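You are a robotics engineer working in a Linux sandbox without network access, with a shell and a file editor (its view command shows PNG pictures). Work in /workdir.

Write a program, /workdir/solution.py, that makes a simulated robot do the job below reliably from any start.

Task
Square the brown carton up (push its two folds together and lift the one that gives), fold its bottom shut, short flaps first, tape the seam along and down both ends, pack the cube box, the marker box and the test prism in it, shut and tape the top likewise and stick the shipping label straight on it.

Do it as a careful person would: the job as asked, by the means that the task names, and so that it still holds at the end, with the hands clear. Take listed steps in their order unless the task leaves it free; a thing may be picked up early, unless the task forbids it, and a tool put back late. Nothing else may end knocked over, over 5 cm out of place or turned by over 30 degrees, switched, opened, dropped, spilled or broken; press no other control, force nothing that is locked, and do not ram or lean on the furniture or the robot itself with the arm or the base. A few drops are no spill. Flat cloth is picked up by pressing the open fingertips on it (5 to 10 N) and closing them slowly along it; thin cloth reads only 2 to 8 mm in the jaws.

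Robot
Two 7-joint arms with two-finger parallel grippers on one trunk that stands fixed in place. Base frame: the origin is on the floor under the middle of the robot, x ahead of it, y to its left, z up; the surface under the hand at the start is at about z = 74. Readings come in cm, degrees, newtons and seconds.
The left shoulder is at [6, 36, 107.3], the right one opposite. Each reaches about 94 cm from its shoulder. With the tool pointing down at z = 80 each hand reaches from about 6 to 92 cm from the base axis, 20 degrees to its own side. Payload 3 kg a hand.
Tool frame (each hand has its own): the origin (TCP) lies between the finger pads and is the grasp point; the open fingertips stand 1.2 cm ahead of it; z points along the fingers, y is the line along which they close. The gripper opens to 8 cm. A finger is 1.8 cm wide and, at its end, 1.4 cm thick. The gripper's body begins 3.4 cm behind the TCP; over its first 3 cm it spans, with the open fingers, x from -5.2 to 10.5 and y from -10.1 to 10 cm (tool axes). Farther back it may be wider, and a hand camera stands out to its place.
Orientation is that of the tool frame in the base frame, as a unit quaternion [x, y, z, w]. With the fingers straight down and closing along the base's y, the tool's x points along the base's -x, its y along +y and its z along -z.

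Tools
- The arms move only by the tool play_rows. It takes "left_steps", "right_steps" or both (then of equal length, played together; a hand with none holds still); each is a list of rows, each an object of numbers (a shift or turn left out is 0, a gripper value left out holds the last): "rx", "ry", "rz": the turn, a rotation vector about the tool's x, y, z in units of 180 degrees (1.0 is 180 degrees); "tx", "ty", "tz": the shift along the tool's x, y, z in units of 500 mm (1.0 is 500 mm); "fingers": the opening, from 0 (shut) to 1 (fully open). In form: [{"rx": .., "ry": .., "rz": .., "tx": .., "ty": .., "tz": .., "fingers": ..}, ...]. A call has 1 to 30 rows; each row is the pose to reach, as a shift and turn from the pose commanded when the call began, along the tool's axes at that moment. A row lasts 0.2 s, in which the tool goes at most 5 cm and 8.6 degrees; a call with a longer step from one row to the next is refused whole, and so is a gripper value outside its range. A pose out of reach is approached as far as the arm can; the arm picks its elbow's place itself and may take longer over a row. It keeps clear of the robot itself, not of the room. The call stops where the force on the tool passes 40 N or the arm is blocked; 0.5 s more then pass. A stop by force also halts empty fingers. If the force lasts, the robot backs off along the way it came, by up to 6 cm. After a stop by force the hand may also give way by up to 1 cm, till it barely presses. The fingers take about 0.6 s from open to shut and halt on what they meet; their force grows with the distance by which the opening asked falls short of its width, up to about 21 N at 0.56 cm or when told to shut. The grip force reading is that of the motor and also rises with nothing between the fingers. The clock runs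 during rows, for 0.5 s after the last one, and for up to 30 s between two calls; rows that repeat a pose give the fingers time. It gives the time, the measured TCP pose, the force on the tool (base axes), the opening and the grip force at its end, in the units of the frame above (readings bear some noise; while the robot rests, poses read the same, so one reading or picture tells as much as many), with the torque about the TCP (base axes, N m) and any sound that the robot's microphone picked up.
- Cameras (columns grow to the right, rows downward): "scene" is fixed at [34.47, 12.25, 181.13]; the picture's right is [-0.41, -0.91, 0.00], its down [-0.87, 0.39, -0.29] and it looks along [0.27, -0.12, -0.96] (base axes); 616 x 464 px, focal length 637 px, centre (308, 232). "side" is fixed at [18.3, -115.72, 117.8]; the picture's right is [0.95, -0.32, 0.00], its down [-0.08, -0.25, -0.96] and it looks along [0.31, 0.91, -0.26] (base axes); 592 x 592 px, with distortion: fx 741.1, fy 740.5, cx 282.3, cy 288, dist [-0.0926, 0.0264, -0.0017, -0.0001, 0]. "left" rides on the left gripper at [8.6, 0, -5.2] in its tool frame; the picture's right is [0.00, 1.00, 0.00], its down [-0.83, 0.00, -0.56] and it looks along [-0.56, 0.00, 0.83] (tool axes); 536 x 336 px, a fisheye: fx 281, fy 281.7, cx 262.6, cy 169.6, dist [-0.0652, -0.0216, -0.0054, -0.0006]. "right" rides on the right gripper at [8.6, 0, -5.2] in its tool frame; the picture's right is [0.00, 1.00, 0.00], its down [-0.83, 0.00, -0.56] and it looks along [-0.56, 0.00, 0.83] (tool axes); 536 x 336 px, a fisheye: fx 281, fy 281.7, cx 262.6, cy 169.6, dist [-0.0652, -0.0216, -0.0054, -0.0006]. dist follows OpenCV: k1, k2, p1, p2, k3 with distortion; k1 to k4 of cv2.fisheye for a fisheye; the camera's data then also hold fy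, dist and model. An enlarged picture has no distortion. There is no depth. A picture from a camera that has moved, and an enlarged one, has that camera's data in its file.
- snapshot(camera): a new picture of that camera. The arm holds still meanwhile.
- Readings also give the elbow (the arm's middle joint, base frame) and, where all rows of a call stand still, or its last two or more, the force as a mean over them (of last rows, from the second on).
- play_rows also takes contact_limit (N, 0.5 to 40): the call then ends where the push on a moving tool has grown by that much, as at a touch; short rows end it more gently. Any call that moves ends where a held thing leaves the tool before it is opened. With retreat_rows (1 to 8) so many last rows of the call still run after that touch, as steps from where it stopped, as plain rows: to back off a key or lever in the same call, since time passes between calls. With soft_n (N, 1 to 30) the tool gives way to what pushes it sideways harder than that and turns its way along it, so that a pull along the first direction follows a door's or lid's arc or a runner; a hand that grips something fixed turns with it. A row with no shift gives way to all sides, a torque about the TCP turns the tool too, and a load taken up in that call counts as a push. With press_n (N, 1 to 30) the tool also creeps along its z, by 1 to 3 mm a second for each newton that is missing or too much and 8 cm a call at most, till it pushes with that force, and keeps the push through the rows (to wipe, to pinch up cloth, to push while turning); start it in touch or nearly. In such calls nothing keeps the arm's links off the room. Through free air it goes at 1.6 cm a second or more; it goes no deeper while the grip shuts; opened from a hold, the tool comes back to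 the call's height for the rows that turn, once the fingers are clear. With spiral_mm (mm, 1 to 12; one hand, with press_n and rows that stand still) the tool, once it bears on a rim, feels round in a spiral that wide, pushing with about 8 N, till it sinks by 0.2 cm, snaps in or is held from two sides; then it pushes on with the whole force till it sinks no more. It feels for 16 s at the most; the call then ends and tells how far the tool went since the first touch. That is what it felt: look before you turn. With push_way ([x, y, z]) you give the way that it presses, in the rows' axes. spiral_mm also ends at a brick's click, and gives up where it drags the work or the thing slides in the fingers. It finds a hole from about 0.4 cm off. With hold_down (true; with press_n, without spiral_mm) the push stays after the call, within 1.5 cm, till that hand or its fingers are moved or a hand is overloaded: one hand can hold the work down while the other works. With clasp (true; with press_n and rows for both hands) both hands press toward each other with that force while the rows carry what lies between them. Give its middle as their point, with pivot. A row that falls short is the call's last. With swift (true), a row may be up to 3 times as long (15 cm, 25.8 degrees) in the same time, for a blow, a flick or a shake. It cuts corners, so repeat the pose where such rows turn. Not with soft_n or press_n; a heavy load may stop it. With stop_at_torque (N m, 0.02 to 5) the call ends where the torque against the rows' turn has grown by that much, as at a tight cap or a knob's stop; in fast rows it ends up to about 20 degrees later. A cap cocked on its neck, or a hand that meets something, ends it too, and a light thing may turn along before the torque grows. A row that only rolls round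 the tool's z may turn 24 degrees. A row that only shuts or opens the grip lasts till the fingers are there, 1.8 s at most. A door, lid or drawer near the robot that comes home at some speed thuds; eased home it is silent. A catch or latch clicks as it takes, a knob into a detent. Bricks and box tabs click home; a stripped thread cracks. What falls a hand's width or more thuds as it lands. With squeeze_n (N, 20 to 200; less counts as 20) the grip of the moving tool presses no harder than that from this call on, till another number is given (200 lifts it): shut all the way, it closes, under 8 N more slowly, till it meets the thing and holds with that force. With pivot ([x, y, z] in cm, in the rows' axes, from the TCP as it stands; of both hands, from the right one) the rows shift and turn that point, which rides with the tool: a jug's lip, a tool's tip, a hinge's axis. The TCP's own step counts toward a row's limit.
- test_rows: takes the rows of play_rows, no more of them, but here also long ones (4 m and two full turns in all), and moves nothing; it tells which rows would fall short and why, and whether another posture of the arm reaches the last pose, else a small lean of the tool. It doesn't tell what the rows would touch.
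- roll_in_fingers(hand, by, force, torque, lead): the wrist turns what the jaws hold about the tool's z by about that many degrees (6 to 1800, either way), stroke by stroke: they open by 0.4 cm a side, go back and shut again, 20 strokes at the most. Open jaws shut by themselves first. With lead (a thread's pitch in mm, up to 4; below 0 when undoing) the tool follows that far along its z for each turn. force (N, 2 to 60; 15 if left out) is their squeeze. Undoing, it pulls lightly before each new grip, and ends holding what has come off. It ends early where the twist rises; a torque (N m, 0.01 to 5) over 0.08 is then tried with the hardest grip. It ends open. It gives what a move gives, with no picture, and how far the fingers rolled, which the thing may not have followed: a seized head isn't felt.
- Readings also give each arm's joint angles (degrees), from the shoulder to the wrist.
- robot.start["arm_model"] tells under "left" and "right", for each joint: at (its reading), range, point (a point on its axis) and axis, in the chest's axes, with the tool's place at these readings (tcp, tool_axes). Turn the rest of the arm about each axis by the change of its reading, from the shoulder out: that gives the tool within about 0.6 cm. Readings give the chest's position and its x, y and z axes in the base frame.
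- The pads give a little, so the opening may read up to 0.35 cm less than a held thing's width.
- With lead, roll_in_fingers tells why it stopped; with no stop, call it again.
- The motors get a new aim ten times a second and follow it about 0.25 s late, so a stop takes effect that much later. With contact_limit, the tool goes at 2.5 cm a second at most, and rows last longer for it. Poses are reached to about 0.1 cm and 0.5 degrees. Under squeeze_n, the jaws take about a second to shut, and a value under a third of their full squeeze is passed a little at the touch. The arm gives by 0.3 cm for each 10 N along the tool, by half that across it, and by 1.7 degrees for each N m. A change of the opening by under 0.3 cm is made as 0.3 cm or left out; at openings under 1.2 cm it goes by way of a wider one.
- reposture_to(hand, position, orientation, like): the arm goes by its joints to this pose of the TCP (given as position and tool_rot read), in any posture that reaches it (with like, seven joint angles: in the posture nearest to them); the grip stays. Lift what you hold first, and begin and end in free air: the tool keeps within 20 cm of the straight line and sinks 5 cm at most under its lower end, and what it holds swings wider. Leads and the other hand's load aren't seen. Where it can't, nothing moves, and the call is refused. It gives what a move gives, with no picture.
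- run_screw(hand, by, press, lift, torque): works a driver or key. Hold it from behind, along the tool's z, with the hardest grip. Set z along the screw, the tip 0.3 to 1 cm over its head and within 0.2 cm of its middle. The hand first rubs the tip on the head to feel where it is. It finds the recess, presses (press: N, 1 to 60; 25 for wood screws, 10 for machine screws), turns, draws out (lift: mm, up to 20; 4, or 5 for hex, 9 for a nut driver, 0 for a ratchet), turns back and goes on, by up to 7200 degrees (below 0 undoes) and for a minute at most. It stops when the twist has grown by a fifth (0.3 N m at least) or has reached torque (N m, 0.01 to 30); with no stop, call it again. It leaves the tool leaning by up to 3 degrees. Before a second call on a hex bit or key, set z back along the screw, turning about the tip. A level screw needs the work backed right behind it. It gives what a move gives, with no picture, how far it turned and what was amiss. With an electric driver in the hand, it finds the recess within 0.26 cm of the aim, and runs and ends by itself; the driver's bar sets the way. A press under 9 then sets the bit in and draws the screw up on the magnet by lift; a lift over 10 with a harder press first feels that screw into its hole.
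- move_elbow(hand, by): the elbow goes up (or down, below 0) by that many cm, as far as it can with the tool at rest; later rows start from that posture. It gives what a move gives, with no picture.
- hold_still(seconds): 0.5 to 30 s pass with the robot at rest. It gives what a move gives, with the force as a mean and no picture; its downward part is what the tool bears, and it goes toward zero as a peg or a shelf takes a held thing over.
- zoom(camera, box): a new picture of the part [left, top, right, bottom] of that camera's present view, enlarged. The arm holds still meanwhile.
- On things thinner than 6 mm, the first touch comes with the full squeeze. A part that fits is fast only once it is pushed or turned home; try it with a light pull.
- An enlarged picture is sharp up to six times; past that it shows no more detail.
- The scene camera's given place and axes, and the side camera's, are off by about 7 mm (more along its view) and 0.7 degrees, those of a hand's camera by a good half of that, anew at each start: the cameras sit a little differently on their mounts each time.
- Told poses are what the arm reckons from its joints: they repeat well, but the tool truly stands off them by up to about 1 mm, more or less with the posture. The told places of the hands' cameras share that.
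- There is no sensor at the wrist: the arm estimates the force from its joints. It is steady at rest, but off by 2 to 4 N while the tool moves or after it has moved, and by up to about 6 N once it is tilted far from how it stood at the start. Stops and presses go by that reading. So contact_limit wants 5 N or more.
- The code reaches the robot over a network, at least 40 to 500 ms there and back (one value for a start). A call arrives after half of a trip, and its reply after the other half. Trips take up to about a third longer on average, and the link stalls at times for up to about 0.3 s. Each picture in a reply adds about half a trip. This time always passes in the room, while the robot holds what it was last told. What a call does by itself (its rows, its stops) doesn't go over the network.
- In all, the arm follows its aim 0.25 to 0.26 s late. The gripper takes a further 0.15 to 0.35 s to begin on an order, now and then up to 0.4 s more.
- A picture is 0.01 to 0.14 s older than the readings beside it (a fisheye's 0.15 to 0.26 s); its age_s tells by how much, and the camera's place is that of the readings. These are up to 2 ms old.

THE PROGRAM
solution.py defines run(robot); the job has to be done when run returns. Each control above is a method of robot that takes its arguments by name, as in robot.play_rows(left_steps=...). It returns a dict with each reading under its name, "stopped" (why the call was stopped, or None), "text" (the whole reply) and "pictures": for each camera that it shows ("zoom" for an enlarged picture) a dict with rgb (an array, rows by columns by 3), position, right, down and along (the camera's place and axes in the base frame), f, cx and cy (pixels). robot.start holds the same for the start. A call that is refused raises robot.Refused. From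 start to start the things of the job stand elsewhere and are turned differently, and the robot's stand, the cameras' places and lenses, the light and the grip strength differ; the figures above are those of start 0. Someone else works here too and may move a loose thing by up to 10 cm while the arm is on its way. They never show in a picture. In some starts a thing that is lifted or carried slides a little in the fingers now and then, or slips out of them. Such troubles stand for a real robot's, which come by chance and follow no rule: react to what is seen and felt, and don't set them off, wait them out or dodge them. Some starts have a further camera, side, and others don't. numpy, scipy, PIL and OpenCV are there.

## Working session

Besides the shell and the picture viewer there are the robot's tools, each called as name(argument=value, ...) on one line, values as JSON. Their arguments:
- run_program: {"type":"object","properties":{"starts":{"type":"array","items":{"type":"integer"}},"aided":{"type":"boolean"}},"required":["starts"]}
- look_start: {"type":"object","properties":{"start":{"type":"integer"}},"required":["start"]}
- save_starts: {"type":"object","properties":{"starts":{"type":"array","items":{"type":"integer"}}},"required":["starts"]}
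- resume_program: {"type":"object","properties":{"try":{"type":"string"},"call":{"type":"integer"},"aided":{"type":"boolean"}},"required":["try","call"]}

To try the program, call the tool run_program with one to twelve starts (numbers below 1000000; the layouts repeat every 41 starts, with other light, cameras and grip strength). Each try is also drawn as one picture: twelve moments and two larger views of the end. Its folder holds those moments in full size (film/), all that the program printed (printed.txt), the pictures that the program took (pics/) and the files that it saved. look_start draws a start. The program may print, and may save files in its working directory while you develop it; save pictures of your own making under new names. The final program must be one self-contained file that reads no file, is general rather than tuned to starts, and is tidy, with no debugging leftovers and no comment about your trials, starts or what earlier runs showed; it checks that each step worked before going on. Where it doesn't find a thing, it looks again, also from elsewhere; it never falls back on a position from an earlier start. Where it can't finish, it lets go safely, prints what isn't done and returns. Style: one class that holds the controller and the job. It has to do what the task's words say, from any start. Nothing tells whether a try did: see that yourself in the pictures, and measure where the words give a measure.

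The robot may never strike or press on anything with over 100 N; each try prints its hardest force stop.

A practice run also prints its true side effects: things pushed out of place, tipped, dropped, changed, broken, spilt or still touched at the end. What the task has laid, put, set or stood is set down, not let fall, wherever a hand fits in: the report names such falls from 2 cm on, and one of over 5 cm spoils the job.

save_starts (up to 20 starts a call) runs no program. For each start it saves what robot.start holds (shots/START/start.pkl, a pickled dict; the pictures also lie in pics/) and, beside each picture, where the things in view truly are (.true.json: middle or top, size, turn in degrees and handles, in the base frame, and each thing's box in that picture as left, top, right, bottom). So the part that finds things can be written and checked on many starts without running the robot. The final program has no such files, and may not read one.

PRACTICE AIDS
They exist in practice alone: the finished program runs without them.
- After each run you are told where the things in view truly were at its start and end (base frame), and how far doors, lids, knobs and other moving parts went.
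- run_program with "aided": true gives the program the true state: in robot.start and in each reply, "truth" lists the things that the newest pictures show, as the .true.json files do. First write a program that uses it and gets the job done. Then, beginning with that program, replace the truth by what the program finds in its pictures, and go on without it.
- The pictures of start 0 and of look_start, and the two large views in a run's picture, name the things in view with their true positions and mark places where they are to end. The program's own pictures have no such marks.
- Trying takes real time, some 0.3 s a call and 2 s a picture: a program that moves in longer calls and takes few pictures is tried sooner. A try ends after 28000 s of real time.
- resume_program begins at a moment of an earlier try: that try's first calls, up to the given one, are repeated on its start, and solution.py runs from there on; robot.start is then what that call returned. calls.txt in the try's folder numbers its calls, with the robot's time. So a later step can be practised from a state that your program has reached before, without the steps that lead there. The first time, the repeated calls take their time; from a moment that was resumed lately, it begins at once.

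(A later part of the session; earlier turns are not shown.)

```bash
cd /workdir; cat src/d_look.py
```

```text
    # ------------------------------------------------------------ seeing

    @staticmethod
    def view_of(picture):
        dist = vec(*picture["dist"]) if picture.get("model") == "fisheye" else None
        return SimpleNamespace(position=vec(*picture["position"]), rgb=np.ascontiguousarray(picture["rgb"]), dist=dist,
                               axes=np.column_stack([unit(picture[key]) for key in ("right", "down", "along")]),
                               focal=vec(picture["f"], picture.get("fy", picture["f"])),
                               centre=vec(picture["cx"], picture["cy"]))

    def camera_of(self, hand, picture):
        """A hand's camera in its tool frame, with the table's colour and the error of its mount, both still unknown."""
        view, (position, axes) = self.view_of(picture), self.pose(hand)
        view.position, view.axes = axes.T @ (view.position - position), axes.T @ view.axes
        view.table, view.error = None, np.zeros(6)
        return view

    @staticmethod
    def corrected(view, error):
        """The view of a camera that sits off its told place by a shift (cm) and a turn (degrees) in the tool frame."""
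        twist = Rotation.from_rotvec(np.radians(view.tool @ error[3:])).as_matrix()
        return SimpleNamespace(**{**vars(view), "position": view.position + view.tool @ error[:3], "axes": twist @ view.axes})

    def picture(self, hand, point=None, radius=None):
        """A view from a hand's camera: all of it, or the ball of that radius round the point, enlarged."""
        camera, (position, axes) = self.camera[hand], self.pose(hand)
        box = None
        if point is not None:
            local = axes.T @ (point - position)
            size = vec(*camera.rgb.shape[1::-1])
            half = size / size[1] * camera.focal[0] * np.arctan(radius / np.linalg.norm(local - camera.position))
            middle = np.clip(project(camera, local), half, size - half)
            box = [int(v) for v in (*(middle - half), *(middle + half))] if half[1] < 0.35 * size[1] else None
        if box:
            picture = self.call("zoom", camera=hand, box=box)["pictures"]["zoom"]
        else:
            picture = self.call("snapshot", camera=hand)["pictures"][hand]
        return self.develop(hand, picture)

    def develop(self, hand, picture):
        """Add the tones to a picture, and the part of it that the robot hides."""
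        camera, view = self.camera[hand], self.view_of(picture)
        position, view.tool = self.pose(hand)
        view.hand = hand
        view = self.corrected(view, camera.error)
        hidden = np.zeros(view.rgb.shape[:2], np.uint8)
        if view.dist is not None:
            hidden[:] = 1
            cv2.circle(hidden, np.int32(view.centre).tolist(), int(0.9 * view.focal[0]), 0, -1)
        inner = self.opening(hand) / 2 - 0.2
        for side in (1, -1):
            for low, high in (((-1.2, inner, -1.5), (1.2, inner + 2.2, 1.5)), ((-1.6, inner + 0.6, -3.6), (1.6, inner + 3.6, -0.5)),
                              ((-3, 0, -6), (3, 10.3, -3.2))):
                pixels = project(view, position + cuboid(low, high) * (1, side, 1) @ view.tool.T)
                cv2.fillConvexPoly(hidden, cv2.convexHull(np.int32(np.clip(pixels, -5000, 5000))), 1)
        second = self.arm[other(hand)]
        for ball, radius in zip(arm_balls(second, self.joints(other(hand))), second.radius):
            if unit(ball - view.position) @ view.axes[:, 2] > 0.3:
                rim = disc(0, 0, radius + 1, 0) @ frame(ball - view.position, x=view.axes[:, 0]).T + ball
                cv2.fillConvexPoly(hidden, np.int32(np.clip(project(view, rim), -5000, 5000)), 1)
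        view.hidden = hidden.astype(np.float32)
        if camera.table is None:
            camera.table = self.table_colour(view)
        view.tones = tones(view.rgb, camera.table)
        return view

    @staticmethod
    def table_colour(view):
        """The commonest bright colour on the middle of the table."""
        spots = np.array([[(x, y, TABLE) for x in np.arange(55, 72, 0.5)] for y in np.arange(-60, 42, 0.5)])
        pixels = project(view, spots)
        colours = sample(cv2.blur(view.rgb, (3, 3)), pixels)[sample(view.hidden, pixels, 1.0) < 0.5].astype(float) + 1
        colours = colours[colours[:, 1] > np.median(colours[:, 1])]
        warmth = np.log(colours[:, 0] / colours[:, 2])
        counts, edges = np.histogram(warmth, np.arange(-0.5, 1, 0.02))
        return np.median(colours[np.abs(warmth - edges[counts.argmax()] - 0.01) < 0.04], axis=0)

    @staticmethod
    def filled_mask(view, *colours):
        """A colour mask with print and other holes filled."""
        mask = cv2.morphologyEx(colour_mask(view, *colours), cv2.MORPH_OPEN, np.ones((3, 3), np.uint8))
        contours = cv2.findContours(mask, cv2.RETR_EXTERNAL, cv2.CHAIN_APPROX_SIMPLE)[0]
        return cv2.drawContours(mask, contours, -1, 1, -1)

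    def search(self, views, name, shape, colours, area, yaws, near=None):
        """Find a rigid thing on the table by its colours; gives its place, or None."""
        points = np.vstack(shape)
        middle = (points.min(0) + points.max(0)) / 2
        radius = np.linalg.norm(points - middle, axis=1).max()
        seeds = []
        for view in views:
            top = self.without_others(overhead(view), name)
            mask = self.filled_mask(top, *colours) * (top.hidden < 0.5)
            for blob in blobs(cv2.morphologyEx(mask, cv2.MORPH_CLOSE, np.ones((7, 7), np.uint8)), 9 * area * 0.35)[:6]:
                spot = on_level(top, blob.mean(0), TABLE + middle[2])
                if len(blob) < 9 * area * 5 and self.on_table(spot) and (near is None or np.linalg.norm((spot - near)[:2]) < 20):
                    seeds += [spot] * all(np.linalg.norm(spot - seed) > 0.4 * radius for seed in seeds)
        best, best_score = None, 0.0
        for seed in seeds:
            parts = [self.without_others(close_up(view, seed, radius * 1.3 + 3, 150), name) for view in views]
            parts = sorted(parts, key=lambda part: part.hidden.mean() + np.linalg.norm(part.position - seed) / 100)[:3]
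            masks = [self.filled_mask(part, *colours) for part in parts]

            def model(values, _=None):
                return standing_at(shape, *values)

            def score(values):
                drawn = [outline(part, model(values))[0] * (1 - part.hidden) for part in parts]
                return sum((d * mask).sum() for d, mask in zip(drawn, masks)) / (sum(d.sum() for d in drawn) + 50)

            starts = sorted(([*(seed - turn(Z, yaw) @ middle)[:2], yaw] for yaw in yaws), key=score)
            for start in starts[-2:]:
                values, agree = fit(parts, masks, model, start, (10, 10, 40), np.minimum(radius / 3, (6, 6, 3, 3, 2, 1.2, 0.7, 0.7)))
                if agree * score(values) > best_score and self.on_table(values):
                    best, best_score = values, agree * score(values)
        return place(*best, score=best_score) if best_score > 0.25 else None

    def on_table(self, spots):
        x, y = spots[..., 0], spots[..., 1]
        return (x > self.near_edge) & (x < self.near_edge + 66) & (y > self.right_end + 1) & (y < self.left_end - 1)

    def without_others(self, view, name):
        """The view with the fixtures hidden that could be taken for the named thing."""
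        alike = {"cube box": ("leaflet", "feeder"), "label": ("leaflet",), "carton": ("tape gun", "label"),
                 "test prism": ("tape gun",)}
        hulls = [cv2.convexHull(np.float32(project(view, corners(box))))[:, 0]
                 for thing in alike.get(name, ()) for box in self.things.get(thing, ())]
        return SimpleNamespace(**{**vars(view), "hidden": np.maximum(view.hidden, draw(view, hulls))})

    def find_table(self, views):
        """The table's near edge and its two ends: the lines beyond which little has the table's colour."""
        tops = [overhead(view) for view in views]
        seen = sum(1 - top.hidden for top in tops)
        off = sum((cv2.blur(top.tones[1] - top.tones[0], (3, 3)) > 0.028) * (1 - top.hidden) for top in tops)
        xs = on_level(tops[0], [(0, row) for row in range(len(seen))], TABLE)[:, 0]
        ys = on_level(tops[0], [(column, 0) for column in range(seen.shape[1])], TABLE)[:, 1]

        def first_off(part, axis, candidates, values):
            share = ((off * part).sum(axis) + 1) / ((seen * part).sum(axis) + 1)
            return values[candidates & (share > 0.6)]

        self.near_edge = first_off(np.abs(ys + 10) < 50, 1, xs < 60, xs).max(initial=18)
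        strip = (np.abs(xs - self.near_edge - 24) < 22)[:, None]
        self.left_end = first_off(strip, 0, ys > 40, ys).min(initial=60)
        self.right_end = first_off(strip, 0, ys < -60, ys).max(initial=-85)

    def find_leaflet(self, views):
        """The leaflet, by its lower part, which stands out against the table."""
        tops = [overhead(view) for view in views]
        masks, feet = [], []
        for top in tops:
            spots = on_level(top, np.stack(np.meshgrid(*map(np.arange, top.hidden.shape[::-1])), -1), TABLE)
            pale = colour_mask(top, "pale") * self.on_table(spots) * (top.hidden < 0.5)
            masks.append(cv2.morphologyEx(pale, cv2.MORPH_OPEN, np.ones((3, 3), np.uint8)))
            feet += [spots[blob[:, 1], blob[:, 0]] for blob in blobs(masks[-1], 2500)[:1]]
            covered = cv2.dilate(colour_mask(top, "brown", "dark", "red"), np.ones((5, 5), np.uint8))
            top.hidden = np.maximum(top.hidden, np.float32(covered | ~self.on_table(spots)))
        if not feet:
            return None
        feet = np.vstack(feet)
        front = np.percentile(feet[:, 0], 2)
        start = (front, np.median(feet[feet[:, 0] < front + 8, 1]), 0)
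        values, _ = fit(tops, masks, lambda values, _: standing_at([corners(LEAFLET)], *values), start, (10, 10, 20),
                        (8, 8, 5, 5, 3, 3, 1.5, 1.5, 0.9, 0.9))
        return place(*values)

    def find_label(self, views):
        """The label on its feeder; its x points to the free end."""
        feeder = self.search(views, "label", [cuboid((-6, -5.9, 0), (6, 5.9, FEEDER_HEIGHT))], ("dark", "white"), 150,
                             range(0, 90, 15))
        label = feeder and self.search(views, "label", LABEL_SHAPE, ("white",), 90, range(0, 180, 15), feeder.at)
        if label and (label.at - feeder.at) @ label.u < 0:
            label = place(*label.at[:2], label.yaw + 180)
        return label

    def find_item(self, views, name):
        length, width, _, colours, shape = ITEMS[name]
        return self.search(views, name, shape, colours, length * width, range(0, 180, 15))

    def find_gun(self, views):
        near = None
        for view in views:
            top = overhead(view)
            red = cv2.morphologyEx(colour_mask(top, "red") * (top.hidden < 0.5), cv2.MORPH_CLOSE, np.ones((3, 3), np.uint8))
            parts = blobs(red, 120)[:2]
            if len(parts) == 2:
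                handle, hub = sorted(parts, key=lambda part: np.divide(*np.linalg.eigvalsh(np.cov(part.T))))
                handle, hub = on_level(top, handle.mean(0), TABLE + GUN_LEVEL), on_level(top, hub.mean(0), TABLE + 2 * GUN_LEVEL)
                parts = [close_up(each, (handle + hub) / 2, 16) for each in views]
                values, agree = fit(parts, [colour_mask(part, "red") for part in parts],
                                    lambda values, _: standing_at(GUN_RED, *values),
                                    (*handle[:2], heading(hub - handle) - 12), (5, 5, 20), (2, 2, 1.2, 1.2, 0.7, 0.7, 0.5))
                if agree > (near.score if near else 0.4):
                    near = place(*values, score=agree)
        return near

    def find_handle(self, views):
        """The middle of the gun's handle and the way from it to the nose, however the gun has fallen; or None."""
        def axes_of(values):
            return turn(Z, values[3]) @ turn(Y, values[4])

        def model(values, _=None):
            return [cuboid((-6.3, -1.2, -1.2), (6.3, 1.2, 1.2)) @ axes_of(values).T + values[:3]]

        def red_round(point):
            return sum(colour_mask(close_up(view, point, 5, 30), "red").sum() for view in views)

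        best, best_score = None, 0.4
        for top in map(overhead, views):
            for blob in blobs(colour_mask(top, "red") * (top.hidden < 0.5), 100)[:2]:
                column, row = np.linalg.eigh(np.cov(blob.T))[1][:, 1]
                for level in (2.5, 7, 13, 21):
                    seed = on_level(top, blob.mean(0), TABLE + level)
                    parts = [close_up(view, seed, 13, 130) for view in views]
                    masks = [colour_mask(part, "red") for part in parts]
                    values, agree = fit(parts, masks, model, (*seed, heading((row, column)), 0), (5, 5, 3, 20, 20),
                                        (1.3,) * 6 + (0.9, 0.9, 0.7, 0.7))
                    drawn = [outline(part, model(values))[0] * (1 - part.hidden) for part in parts]
                    score = agree * sum((d * mask).sum() / (d.sum() + 100) for d, mask in zip(drawn, masks))
                    if score > best_score and values[2] > TABLE:
                        best, best_score = values, score
        if best is None:
            return None
        along = axes_of(best)[:, 0]
        return best[:3], max((along, -along), key=lambda way: red_round(best[:3] + 13 * way))

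    def find_flat_carton(self, views):
        """The flat carton, about the middle of its lower long wall; its x points to the fold that lifts."""
        flat = self.search(views, "carton", lying_shape(2), ("brown",), 1000, range(-180, 0, 10))
        if flat is None:
            return None
        dark = []
        for along in (5, 11):
            slit = flat.at + Z + np.array([[flat.u * (along + d) + flat.v * v for d in np.linspace(-1, 1, 11)]
                                           for v in (-11, -9, -7, 7, 9, 11)])
            dark.append(sum(np.ptp(sample(view.tones[2], project(view, slit)), axis=1).sum()
                            * (sample(view.hidden, project(view, slit), 1.0).max() < 0.5) for view in views))
        return flat if dark[0] > dark[1] else place(*(flat.at + 16 * flat.u)[:2], flat.yaw + 180)

    def note_leaflet(self, leaflet):
        self.leaflet = leaflet
        self.things["leaflet"] = [block(leaflet.at + leaflet.axes @ (LEAFLET[0] + 3 * LEAFLET[1][:, 0]), leaflet.axes @ LEAFLET[1],
                                        (6, 42, 30.6))]

    def note_label(self, label):
        self.label = label
        self.things["feeder"] = [block(label.at - 2.6 * label.u + 3.75 * Z, label.axes, (12.4, 12.4, 7.5)),
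                                 block(label.at + FEEDER_HEIGHT * Z, label.axes, (LABEL_LENGTH + 1, LABEL_WIDTH + 1, 0.6))]

    def note_item(self, name, item):
        self.items[name] = item
        self.things[name] = [block(item.at + Z * ITEMS[name][2] / 2, item.axes, ITEMS[name][:3])]

    def note_gun(self, gun):
        self.gun = gun
        self.things["tape gun"] = gun_boxes(gun)

    def note_carton(self, carton, solids):
        self.carton = carton = SimpleNamespace(**{**vars(self.carton or carton), **vars(carton), "shape": solids})
        points = np.vstack(solids)
        low, high = points.min(0), points.max(0)
        self.things["carton"] = [block(carton.at + carton.axes @ (low + high) / 2, carton.axes, high - low)]

    def lookout_views(self, target, radius=None, hands=HANDS):
        self.travel(**{hand: self.lookout_posture(hand, self.station.at) for hand in hands})
        self.wait(0.5)
        return [self.picture(hand, *((target, radius) if radius else ())) for hand in hands]

    def views_from_above(self, hand, positions):
        """Pictures taken looking down and ahead, from those of the positions that the arm can reach."""
        views = []
        for position in positions:
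            poses = [{hand: [(position, frame(leaning(X, lean), x=-X))]} for lean in (5, -15)]
            if min(self.plan(**pose)[0] for pose in poses) < 30:
                self.prepare(*poses)
                self.grip(**{hand: 8})
                views.append(self.picture(hand))
        return views

    def calibrate(self, views, flat):
        """Find how each camera sits off its told place, from views of the flat carton at several turns of the hand."""
        parts = [self.without_others(close_up(view, flat.at + 8 * flat.u, 28, 360), "carton") for view in views]

        def model(values, view):
            true = self.corrected(view, values[4:10] if view.hand == "left" else values[10:])
            return [(solid - true.position) @ true.axes @ view.axes.T + view.position
                    for solid in standing_at(lying_shape(values[3]), *values[:3])]

        spread = [3, 3, 5, 1] + [0.5, 0.5, 0.5, 0.5, 0.5, 0.5] * 2
        values, agree = fit(parts, [colour_mask(part, "brown") for part in parts], model,
                            [*flat.at[:2], flat.yaw, 2] + [0] * 12, spread, (1.5, 1.5, 0.9, 0.9, 0.6, 0.6, 0.5))
        if agree < 0.7:
            return False
        self.camera["left"].error, self.camera["right"].error = values[4:10], values[10:]
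        return True

    def fit_carton(self, views, shape, extras, spread, wide):
        """Fit a shape with further values, from each of these first guesses at them; near its last place, or anywhere."""
        guess, middle = self.carton, np.vstack(shape(extras[0])).mean(0)
        seeds = [(*guess.at[:2], guess.yaw)]
        for view in views if wide else ():
            top = self.without_others(overhead(view), "carton")
            for blob in blobs(colour_mask(top, "brown") * (top.hidden < 0.5), 2500)[:1]:
                spot = on_level(top, blob.mean(0), TABLE + middle[2])
                seeds += [(*(spot - turn(Z, guess.yaw + by) @ middle)[:2], guess.yaw + by) for by in (-40, -20, 0, 20, 40)]

        def fitted(start, size):
            centre = vec(*start[:2], TABLE) + turn(Z, start[2]) @ middle
            parts = [self.without_others(close_up(view, centre, 27, size), "carton") for view in views]
            return fit(parts, [colour_mask(part, "brown") for part in parts],
                       lambda values, _: standing_at(shape(values[3:]), *values[:3]), start, [8, 8, 25, *spread])

        start = [*seeds[0], *extras[0]]
        if wide:
            start = max((fitted([*seed, *extra], 150) for seed in seeds for extra in extras), key=lambda found: found[1])[0]
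        values, agree = fitted(start, 400)
        return place(*values[:3], opening=values[3], flaps=values[4:], score=agree) if agree > 0.75 else None

    def look_at_carton(self, shape, extras, spread):
        """Find the carton from both lookouts and note it."""
        middle = self.carton.at + self.carton.axes @ np.vstack(shape(extras[0])).mean(0)
        for radius in (21, None):
            carton = self.fit_carton(self.lookout_views(middle, radius), shape, extras, spread, wide=radius is None)
            if carton:
                self.note_carton(carton, shape([carton.opening, *carton.flaps]))
                return carton
        raise Unseen("the carton is not as it should be")

    def look_at_lying(self, *openings, far=OPEN):
        return self.look_at_carton(lambda values: lying_shape(values[0], far), [[angle] for angle in openings], [30])

    def look_at_upright(self, lower, *uppers):
        return self.look_at_carton(lambda values: upright_shape(values[0], lower, values[1:]),
                                   [[90, *upper] for upper in uppers], [8] + [10] * 4)

    @staticmethod
    def seen(look, *arguments, **named):
        try:
            return look(*arguments, **named)
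        except Unseen:
            return None

    def survey(self):
        """Find the table and all that lies on it."""
        def views_from(x, left_y, right_y, lean):
            axes = frame(leaning(X, lean), x=-X)
            self.move(rest=4, left=[(vec(x, left_y, 116), axes)], right=[(vec(x, right_y, 116), axes)])
            return [self.picture(hand) for hand in HANDS]

        views = views_from(39, 20, -30, 10) + views_from(53, 26, -20, 0)
        self.find_table(views)
        self.station = place(max(55, self.near_edge + 15), -10, STATION_YAW)
        leaflet = self.find_leaflet(views)
        if leaflet:
            self.note_leaflet(leaflet)
        views += self.lookout_views(self.station.at)
        gun = self.find_gun(views)
        if gun:
            self.note_gun(gun)
        flat = self.find_flat_carton(views)
        if flat and self.calibrate(views, flat):
            views = [self.corrected(view, self.camera[view.hand].error) for view in views]
        gun, flat, label = self.find_gun(views), self.find_flat_carton(views), self.find_label(views)
        for spot in ((46, 8, -45, 10), (62, 22, -35, 5)):
            if not (gun and flat and label):
                views = views_from(*spot)
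                gun, flat = gun or self.find_gun(views), flat or self.find_flat_carton(views)
                label = label or self.find_label(views)
        if not (gun and flat and label):
            raise RuntimeError("the carton, the tape gun or the label is not to be seen")
        self.note_gun(gun)
        self.note_carton(flat, lying_shape(2))
        self.note_label(label)
        for name in ITEMS:
            item = self.find_item(views, name)
            if item:
                self.note_item(name, item)
```

```bash
cd /workdir; cat src/e_square.py src/f_fold.py
```

```text
    # ------------------------------------------------------------ making room

    def footprint_gap(self, spot, low, high, boxes):
        """Least gap between a rectangle about a place on the table and the boxes."""
        grid = np.stack(np.meshgrid(np.linspace(low[0], high[0], 14), np.linspace(low[1], high[1], 10), [1.0]), -1)
        points = spot.at + grid.reshape(-1, 3) @ spot.axes.T
        return min(distance_to(points, box).min() for box in boxes)

    def choose_stations(self):
        """Where the carton is folded, taped and packed, and where it lies to be stood up: in easy reach, clear of all else."""
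        boxes = self.boxes("carton")

        def working_cost(spot):
            x, y, _ = spot.at
            crowd = 16.5 - min(distance_to(spot.at + Z, box) for box in boxes)
            home = 16 - min(distance_to(spot.at + Z, box) for box in gun_boxes(self.gun_home))
            behind = 23 - (self.leaflet.at - spot.at) @ self.leaflet.u if self.leaflet else 0
            return (max(crowd, 0) ** 2 + max(home, 0) ** 2 + max(behind, 0) ** 2 / 4 + max(self.near_edge + 14 - x, 0) ** 2 / 4
                    + (x - 54) ** 2 / 60 + ((x - 54) / 7) ** 4 + (y + 13 - 0.75 * max(x - 54, 0)) ** 2 / 30)

        def lying_cost(spot):
            crowd = 19.5 - min(distance_to(spot + Z, box) for box in boxes)
            return max(crowd, 0) ** 2 + (spot[0] - 56) ** 2 / 40 + (spot[1] + 15) ** 2 / 60

        rows = self.near_edge + np.arange(12.5, 34, 1.5)
        self.station = min((place(x, y, STATION_YAW) for x in rows - 2 for y in range(-19, -4, 2)), key=working_cost)
        x, y, _ = min((vec(x, y, TABLE) for x in rows for y in range(-28, -9, 2)), key=lying_cost)
        self.lying_place = place(x, y, np.interp(x, (48, 66), (-5, -30)))

    def squaring_cost(self, flat, boxes):
        """How much the things about it are in the way of squaring the carton up at that place."""
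        hands = [self.backstop(flat, 3), shifted(self.backstop(flat, 25), -1.5 * flat.u),
                 shifted(self.cradle(flat, 2), 2.7 * flat.u), self.cradle(flat, 25)]
        wall = flat.at + np.array([(-11.5 - h, v, h) for h in (3, 7.5) for v in np.linspace(-13, 13, 9)]) @ flat.axes.T
        gaps = (hand_gap(hands, boxes) - 1.2, self.footprint_gap(flat, (-11, -13.2), (27, 13.2), boxes) - 0.5,
                min(distance_to(wall, box).min() for box in boxes) - 1)
        overhang = self.near_edge - 3 - min((flat.at + flat.axes @ (u, -13, 0))[0] for u in (-11, 27))
        return sum(min(gap, 0) ** 2 for gap in gaps) + max(overhang, 0) ** 2 / 10 + max(abs(flat.yaw + 82) - 24, 0) / 5

    def best_flat_place(self, boxes):
        """The place for the flat carton that costs least, with the way to it, and that cost."""
        now = self.carton
        middle = now.at + 8 * now.u

        def between(goal, share):
            yaw = now.yaw + (goal.yaw - now.yaw) * share
            return place(*(middle + (goal.at + 8 * goal.u - middle) * share - 8 * turn(Z, yaw)[:, 0])[:2], yaw)

        def cost(goal):
            return (self.squaring_cost(goal, boxes) + 0.15 + np.linalg.norm(goal.at + 8 * goal.u - middle) / 60
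                    + abs(goal.yaw - now.yaw) / 200)

        goals = [place(x, y, yaw) for x in self.near_edge + np.arange(12, 32, 3) for y in range(-22, 1, 3) for yaw in range(-100, -55, 10)]
        ranked = sorted(((cost(goal), i) for i, goal in enumerate(goals)))[:25]
        options = [(self.squaring_cost(now, boxes), [])]
        for value, i in ranked:
            way = [between(goals[i], share) for share in np.linspace(0, 1, 7)[1:]]
            swept = min(self.footprint_gap(spot, (-11, -13.2), (27, 13.2), boxes) for spot in way)
            options.append((value + max(-swept, 0) ** 2, way))
        return min(options, key=lambda option: option[0])

    def make_room(self):
        """Slide the tape gun aside, and the flat carton to a free place if the work needs that."""
        self.gun_home = self.gun
        self.bring_gun_to(self.gun_place())
        self.choose_stations()
        self.look_at_lying(2)
        for _ in range(3):
            way = self.best_flat_place(self.boxes("carton"))[1]
            if not way:
                return
            self.attempt(self.drag_flat, way)
            self.look_at_lying(2)
            if self.squaring_cost(self.carton, self.boxes("carton")) < 0.8:
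                return

    def drag_flat(self, way):
        """Press both hands on the flat carton and take it along the way."""
        def hands(flat, height, cameras):
            return {hand: (flat.at + flat.u * along + Z * (height + TIP), frame(-Z, x=flat.axes @ camera), 4)
                    for hand, along, camera in zip(HANDS, (-5, 21), cameras)}

        def paths(cameras):
            steps = [hands(self.carton, 12, cameras), *(hands(flat, 0.3, cameras) for flat in [self.carton, *way])]
            return {hand: [step[hand] for step in steps] for hand in HANDS}

        styles = sorted([(-Y, -Y), (-X, -Y), (-Y, X), (-X, X)],
                        key=lambda cameras: -min(1.0, hand_gap(sum(paths(cameras).values(), []), self.boxes("carton"))))
        cameras = styles[0]
        self.prepare(paths(cameras))
        self.move(**{hand: [pose] for hand, pose in hands(self.carton, 2, cameras).items()})
        self.move(step=0.5, **{hand: path[1:2] for hand, path in paths(cameras).items()})
        self.move(step=1.2, swing=4, **{hand: path[2:] for hand, path in paths(cameras).items()})
        self.withdraw(left=10 * Z, right=10 * Z)
        self.note_carton(way[-1], lying_shape(2))

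    # ------------------------------------------------------------ squaring up

    @staticmethod
    def backstop(flat, lean):
        """The left fingertips on the table against the fold that stays down."""
        axes = frame(leaning(-flat.u, lean), x=-flat.u)
        return flat.at - flat.u * LENGTH / 2 + Z * (0.25 + 1.8 * sin(lean)) + axes @ (0.9, 0, -TIP), axes, 5

    @staticmethod
    def cradle(flat, opening):
        """The outer right finger at the fold that lifts; from half way up, the inner one bears on the top wall."""
        axes = frame(leaning(flat.u, np.interp(opening, (45, 75), (22, 6.2))), y=-flat.u)
        push = np.interp(opening, (14, 45, 80, 95), (1.5, 0.15, 0.15, 0))
        press = np.interp(opening, (62, 78, 86, 105), (0, 0.6, 0.6, 0.15))
        tip = flat.at + flat.u * (LENGTH / 2 + WIDTH * cos(opening) - push) + Z * (0.1 + WIDTH * sin(opening) - press)
        return tip + axes @ (0, 2, -TIP), axes, 4

    def square_up(self):
        """Open the carton, and take it past square for long enough that it stays square."""
        for _ in range(5):
            if self.carton.opening > 84:
                return
            self.attempt(self.open_walls)
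            self.note_carton(self.carton, lying_shape(90) + lying_shape(60))
            self.look_at_lying(88, 55, 20)
        if self.carton.opening < 78:
            raise RuntimeError("the carton does not stay square")

    def open_walls(self):
        flat = self.carton
        start = 2 if flat.opening < 5 else flat.opening
        first = np.linspace(start, 88, 28)
        beside = shifted(self.cradle(flat, start), flat.u * np.interp(start, (14, 45), (2.7, 1.4)) + Z * 0.6 * (start > 62))
        right = [shifted(beside, 12 * Z), shifted(beside, 2 * Z), beside] + [self.cradle(flat, a) for a in (start, *first)]
        past = [self.cradle(flat, a) for a in np.linspace(88, 133, 16)]
        stop = [shifted(self.backstop(flat, np.interp(a, (14, 50), (3, 25))), -flat.u * np.interp(a, (78, 88), (0, 0.5)))
                for a in (start, *first)]
        outside = shifted(stop[0], -0.6 * flat.u)
        left = [shifted(outside, 12 * Z - 3 * flat.u), shifted(outside, 2 * Z - 0.5 * flat.u), outside] + stop
        away = [shifted(stop[-1], Z - flat.u), shifted(stop[-1], 5 * Z - 3 * flat.u),
                (stop[-1][0] + 22 * Z - 13 * flat.u, self.backstop(flat, 10)[1])]
        self.prepare({"left": left + away, "right": right + right[-1:] * 3 + past})
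        self.move(left=left[:2], right=right[:2])
        self.move(step=0.6, left=left[2:3], right=right[2:3])
        self.move(step=0.4, left=left[3:4], right=right[3:4])
        self.move(step=1, left=left[4:], right=right[4:])
        self.move(step=2, left=away)
        self.move(step=1, right=past)
        self.wait(30)
        self.move(step=1, right=[shifted(self.cradle(flat, a), Z * np.interp(a, (92, 110), (0.55, 0))) for a in np.linspace(133, 88, 14)])
        self.withdraw(right=7 * Z + flat.u)

    # ------------------------------------------------------------ moving the carton between both hands

    @staticmethod
    def clasp_paths(start, goal, roll, tilts):
        """Both hands' poses to take the carton to the goal between the pads of their outer fingers.

        They press the end walls under the upper edge; to roll the carton toward its y, at the corner toward its -y.
        """
        middle = np.vstack(start.shape[::3]).mean(0)
        hull = np.vstack(start.shape) - middle
        top = np.vstack(start.shape[::3])[:, 2].max() - middle[2]
        lean, spot = (24, vec(0, 1.4 - WIDTH / 2, top - 1.5)) if roll else (17, vec(0, 0, top - 1.6))
        paths = {}
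        for hand, out, tilt, camera in zip(HANDS, (-X, X), tilts, (1, -1)):
            tool = turn(X, tilt) @ frame(leaning(out, lean), x=camera * Y)
            pad = tool @ (0, 4 * np.sign(tool[:, 1] @ out), TIP)

            def pose(share, lift, off):
                axes = turn(Z, start.yaw + wrap(goal.yaw - start.yaw) * share) @ turn(X, -roll * share)
                at = (start.at + start.axes @ middle) * (1 - share) ** 2 + goal.at * share * (2 - share)
                at[2] = TABLE - (hull @ axes.T)[:, 2].min() + lift
                return at + axes @ (spot + out * (LENGTH / 2 + CARD + off) - pad), axes @ tool, 8

            paths[hand] = [shifted(pose(0, 0, 2), 7 * Z), pose(0, 0, 1.5), pose(0, 0, 0.7), pose(0, 0, -SQUEEZE), pose(0, 1, -SQUEEZE),
                           *(pose(share, 1, -SQUEEZE) for share in np.linspace(0, 1, 13)[1:]),
                           pose(1, 0, -SQUEEZE), pose(1, 0, 1.2), shifted(pose(1, 0, 2), 7 * Z)]
        return paths

    def clasp(self, goals, shape_then, roll, tilts):
        """Take the carton to whichever of the goals suits the arms best."""
        start = self.carton
        choices = [(goal, self.clasp_paths(start, goal, roll, pair)) for goal in goals for pair in tilts]
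        goal, paths = choices[self.prepare(*(paths for _, paths in choices))]
        self.move(step=2, **stretch(paths, 0, 3))
        before = self.force("left") - self.force("right")
        self.move(step=0.3, rest=3, **stretch(paths, 3, 4))
        if (self.force("left") - self.force("right") - before) @ start.u > -6:
            raise Stopped("the hands did not meet the carton")
        self.move(step=1.2, swing=4, **stretch(paths, 4, -3))
        self.move(step=0.3, **stretch(paths, -3, -2))
        self.move(step=0.6, rest=0, **stretch(paths, -2, -1))
        self.note_carton(place(*goal.at[:2], goal.yaw), shape_then)
        self.move(step=2.5, rest=0, **stretch(paths, -1, None))

    def standing_paths(self, far):
        """Ways for a hand that pinches the upper flap at the end toward -y to stand the carton on its other end."""
        lying, goal, half = self.carton, self.station, WIDTH / 2 + CARD
        middle = lying.at + Z * half + lying.u * WIDTH / 2 * cos(lying.opening)
        pinch = vec(WIDTH / 2 * cos(lying.opening), -11.3, half - CARD / 2)
        hull = cuboid((-11.4, -WALL / 2 - FLAP, -half), (11.4, hinge_height(far) - WALL / 2, half))

        def path(dip, camera):
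            def pose(share, lift):
                axes = turn(Z, lying.yaw + wrap(goal.yaw - lying.yaw) * share ** 2) @ turn(X, -90 * min(1, share * 1.2))
                at = middle + (goal.at - middle) * share ** 2
                at[2] = TABLE - (hull @ axes.T)[:, 2].min() + lift
                return at + axes @ pinch, axes @ turn(X, -dip * max(0, 1 - share * 3)) @ frame(Y, x=camera)

            grasp = pose(0, 0)
            before = shifted(grasp, -5 * grasp[1][:, 2])
            return [shifted(before, 4 * Z), before, grasp,
                    *(pose(share, 1.5 * min(1, share * 4)) for share in np.linspace(0, 1, 13)[1:]), pose(1, 0)]

        return [{"right": path(dip, camera)} for dip in (10, 22) for camera in (-X, X)]

    def pinch_and_stand(self, far):
        choices = self.standing_paths(far)
        poses = choices[self.prepare(*choices)]["right"]
        self.move(step=2, right=[(*pose, 4.5) for pose in poses[:3]])
        self.grip(right=0)
        if self.opening("right") > 0.05:
            self.move(step=1.5, swing=4, right=poses[3:-1])
            self.move(step=0.4, right=poses[-1:])
            self.note_carton(self.station, upright_shape(90, far, OPEN))
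        self.grip(right=3)
        self.withdraw(right=-7 * self.aim["right"][1][:, 2])

    def stand_up(self, far):
        """Stand the lying carton at the station, on its end toward +y, whose flaps are as given."""
        for _ in range(5):
            if min(self.plan(**paths)[0] for paths in self.standing_paths(far)) > 5 and abs(self.carton.yaw - self.lying_place.yaw) > 8:
                self.attempt(self.clasp, [self.lying_place], self.carton.shape, 0, ((0, 0), (0, 25), (-20, 25)))
            else:
                self.attempt(self.pinch_and_stand, far)
                if self.seen(self.look_at_upright, far, OPEN):
                    self.lower = far
                    return
            self.look_at_lying(90, far=far)
        raise RuntimeError("the carton could not be stood up")

    def turn_over(self):
        """Lay the carton on its side, taped end away from the right hand, and stand it on that end."""
        for _ in range(3):
            x, y, _ = self.station.at
            goals = [place(min(x, max(58, self.near_edge + 13)), min(y, -14), yaw) for yaw in (-35, -50, -68)]
            self.attempt(self.clasp, goals, lying_shape(90, SHUT), 90, ((25, 78),))
            if self.seen(self.look_at_lying, 90, far=SHUT):
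                return self.stand_up(SHUT)
            self.look_at_upright(OPEN, SHUT)
        raise RuntimeError("the carton could not be turned over")
    # ------------------------------------------------------------ folding flaps

    def hinge(self):
        """The middle between the folds of the upper long flaps."""
        return self.carton.at + Z * hinge_height(self.lower)

    def work_on_flaps(self, action, wanted, flaps, trouble):
        """Do an action till the pictures show these upper flaps near the angles wanted."""
        for _ in range(3):
            before = self.carton.flaps
            wanted = [wanted[i] if i in flaps else before[i] for i in range(4)]
            self.attempt(action)
            now = self.look_at_upright(self.lower, wanted, before).flaps
            if all(now[i] / wanted[i] > 1 - 14 / abs(wanted[i]) for i in flaps):
                return
        raise RuntimeError(trouble)

    def at_long_flaps(self, path, leans):
        """Bring a hand to each long flap, with the leans that suit the arms best; gives their paths."""
        choices = [{"left": path(2, left), "right": path(0, right)} for left, right in leans]
        return choices[self.prepare(*choices)]

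    def splay(self):
        """Bend both long flaps outward, so that the hands can get at the short ones and into the carton."""
        carton, hinge = self.carton, self.hinge()

        def path(flap, leans):
            side = carton.v * (flap - 1)

            def pose(angle, reach=6.5, inset=0.0):
                lean = np.interp(angle, (10, 60), leans)
                axes = frame(leaning(side, lean), x=side)
                inset += (FLAP - reach) * sin(max(lean - angle, 0))
                tip = hinge + side * (WIDTH / 2 + reach * sin(angle) - inset) + Z * reach * cos(angle)
                return tip - axes @ (0.9, 0, TIP), axes, 0

            start = pose(0, inset=0.7)
            return [shifted(start, -7 * start[1][:, 2]), start, *(pose(a) for a in np.linspace(0, 90, 13)),
                    *(pose(a, 6.5 + (90 - a) / 25) for a in np.linspace(80, 20, 6)), shifted(pose(20), 8 * Z)]

        paths = self.at_long_flaps(path, (((0, 0), (20, 0)), ((0, -15), (20, 0))))
        self.move(step=1.5, **stretch(paths, 0, 2))
        self.move(step=1, **stretch(paths, 2, 15))
        self.move(step=1.5, **stretch(paths, 15, None))
        self.note_carton(carton, upright_shape(90, self.lower, (-50, 0, -50, 0)))

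    def spread_long_flaps(self):
        self.work_on_flaps(self.splay, (-47, 0, -47, 0), (0, 2), "the long flaps do not stay out of the way")

    def fold_short_flap(self, end):
        """Take the flap at that end (1 or -1) down by its edge; then pinch it toward its wall, so that it stays level."""
        carton = self.carton
        inward, axes = -end * carton.u, frame(-Z, x=-carton.v)
        hinge = self.hinge() - CARD * Z - inward * LENGTH / 2 + carton.v * 2

        def pose(angle, reach, offset, opening=0.0, press=0.15):
            way, face = inward * sin(angle) + Z * cos(angle), Z * sin(angle) - inward * cos(angle)
            return hinge + way * reach + face * CARD + inward * (offset - opening / 2) + Z * (TIP - press), axes, opening

        def by_edge(angle):
            if angle > 90:
                return pose(angle, SHORT_FLAP - 2, 1.4)
            return pose(angle, SHORT_FLAP, -0.6, press=np.interp(angle, (25, 60), (0.35, 0.15)))

        def by_face(angle):
            if angle < 90:
                return pose(angle, 5.8, -1.4, 6.5)
            return pose(angle, 4.4, 0, np.interp(angle, (132, 150), (6.5, 2.8)))

        above = [shifted(by_edge(0), 7 * Z), shifted(by_edge(0), 1.5 * Z)]
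        first = [by_edge(a) for a in (*range(0, 121, 6), *range(110, 50, -10))] + [shifted(by_edge(60), 1.5 * Z)]
        second = [by_face(a) for a in (*range(50, 131, 5), *range(132, 151, 3))]
        back = second[-8::-2] + [shifted(second[0], 10 * Z)]
        if carton.flaps[2 - end] < 45:
            self.prepare({"right": above + first + second + back})
            self.move(step=2, right=above)
            self.move(step=0.4, right=first[:1])
            self.move(step=0.9, right=first[1:] + [shifted(first[-1], Z)])
        else:
            self.prepare({"right": back[::-1] + back})
        self.move(step=2, right=[shifted(second[0], 3 * Z)])
        self.move(step=0.9, right=second)
        self.wait(8)
        self.grip(right=6.5)
        self.move(step=1.5, right=back)

    def fold_short_flaps(self):
        for end in (1, -1):
            self.work_on_flaps(lambda: self.fold_short_flap(end), SHUT, [2 - end], "a short flap does not stay down")

    def sweep_long_flaps(self):
        """Sweep both long flaps in at once, each hand at a flap's edge."""
        carton, hinge = self.carton, self.hinge()

        def path(flap, leans):
            side, splayed = carton.v * (flap - 1), min(carton.flaps[flap], -5)

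            def pose(angle, off=0.0):
                axes = frame(leaning(side, np.interp(angle, (-45, -10, 0, 20, 45), (leans[0], 0, 0, 0.65 * leans[1], leans[1]))), x=side)
                way, face = Z * cos(angle) - side * sin(angle), side * cos(angle) + Z * sin(angle)
                root = hinge + side * (WIDTH / 2 + off) + face * CARD - way * np.interp(angle, (-47, -20), (0, 0.15))
                if angle <= 0:
                    return root + way * FLAP + axes @ (0.9, 0, 1.5 - TIP), axes, 0
                edge = 0.9 * np.clip(axes[:, 0] @ face * 8, -1, 1)
                return root + way * np.interp(angle, (20, 60), (6.5, 4.7)) + axes @ (edge, 0, -TIP), axes, 0

            angles = np.linspace(splayed, 0, 10).tolist() + list(range(5, 86, 5))
            return [shifted(pose(splayed, 1.5), 8 * Z), pose(splayed, 1.5), *map(pose, angles),
                    *map(pose, (60, 45, 30)), shifted(pose(30), 8 * Z + 5 * side)]

        paths = self.at_long_flaps(path, (((0, 30), (0, 35)), ((0, 15), (0, 45)), ((-10, 5), (0, 50))))
        self.move(step=2, **stretch(paths, 0, 2))
        self.move(step=1, **stretch(paths, 2, -4))
        self.wait(10)
        self.move(step=1.5, **stretch(paths, -4, None))

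    def fold_long_flaps(self):
        """Fold the long flaps in; if the short ones are in their way, fold those again first."""
        for _ in range(3):
            before = self.carton.flaps
            self.attempt(self.sweep_long_flaps)
            flaps = self.look_at_upright(self.lower, FOLDED, before, (-10, 85, -10, 85)).flaps
            if min(flaps[::2]) > 36:
                return
            if -35 < max(flaps[::2]) < 15:
                self.spread_long_flaps()
                self.fold_short_flaps()
        raise RuntimeError("the long flaps do not fold in")

    def swivel(self, yaw):
        """Turn the standing carton on the spot, between the open fingers of both hands at its end walls."""
        carton, hinge = self.carton, self.hinge()

        def path(end):
            def pose(turned, off):
                out = end * turn(Z, turned)[:, 0]
                axes = frame(leaning(out, 22), x=out)
                return hinge - 2 * Z + out * (LENGTH / 2 + CARD + off) - axes @ (-0.9, 0, TIP), axes, 8

            return [shifted(pose(carton.yaw, 4), 9 * Z), pose(carton.yaw, 1.5), *(pose(a, -0.15) for a in np.linspace(carton.yaw, yaw, 9)),
                    pose(yaw, 1.5), shifted(pose(yaw, 4), 9 * Z)]

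        paths = {"left": path(-1), "right": path(1)}
        self.prepare(paths)
        self.move(step=2, **stretch(paths, 0, 2))
        self.move(step=0.6, **stretch(paths, 2, -1))
        self.note_carton(place(*carton.at[:2], yaw), carton.shape)
        self.move(step=2, **stretch(paths, -1, None))
```

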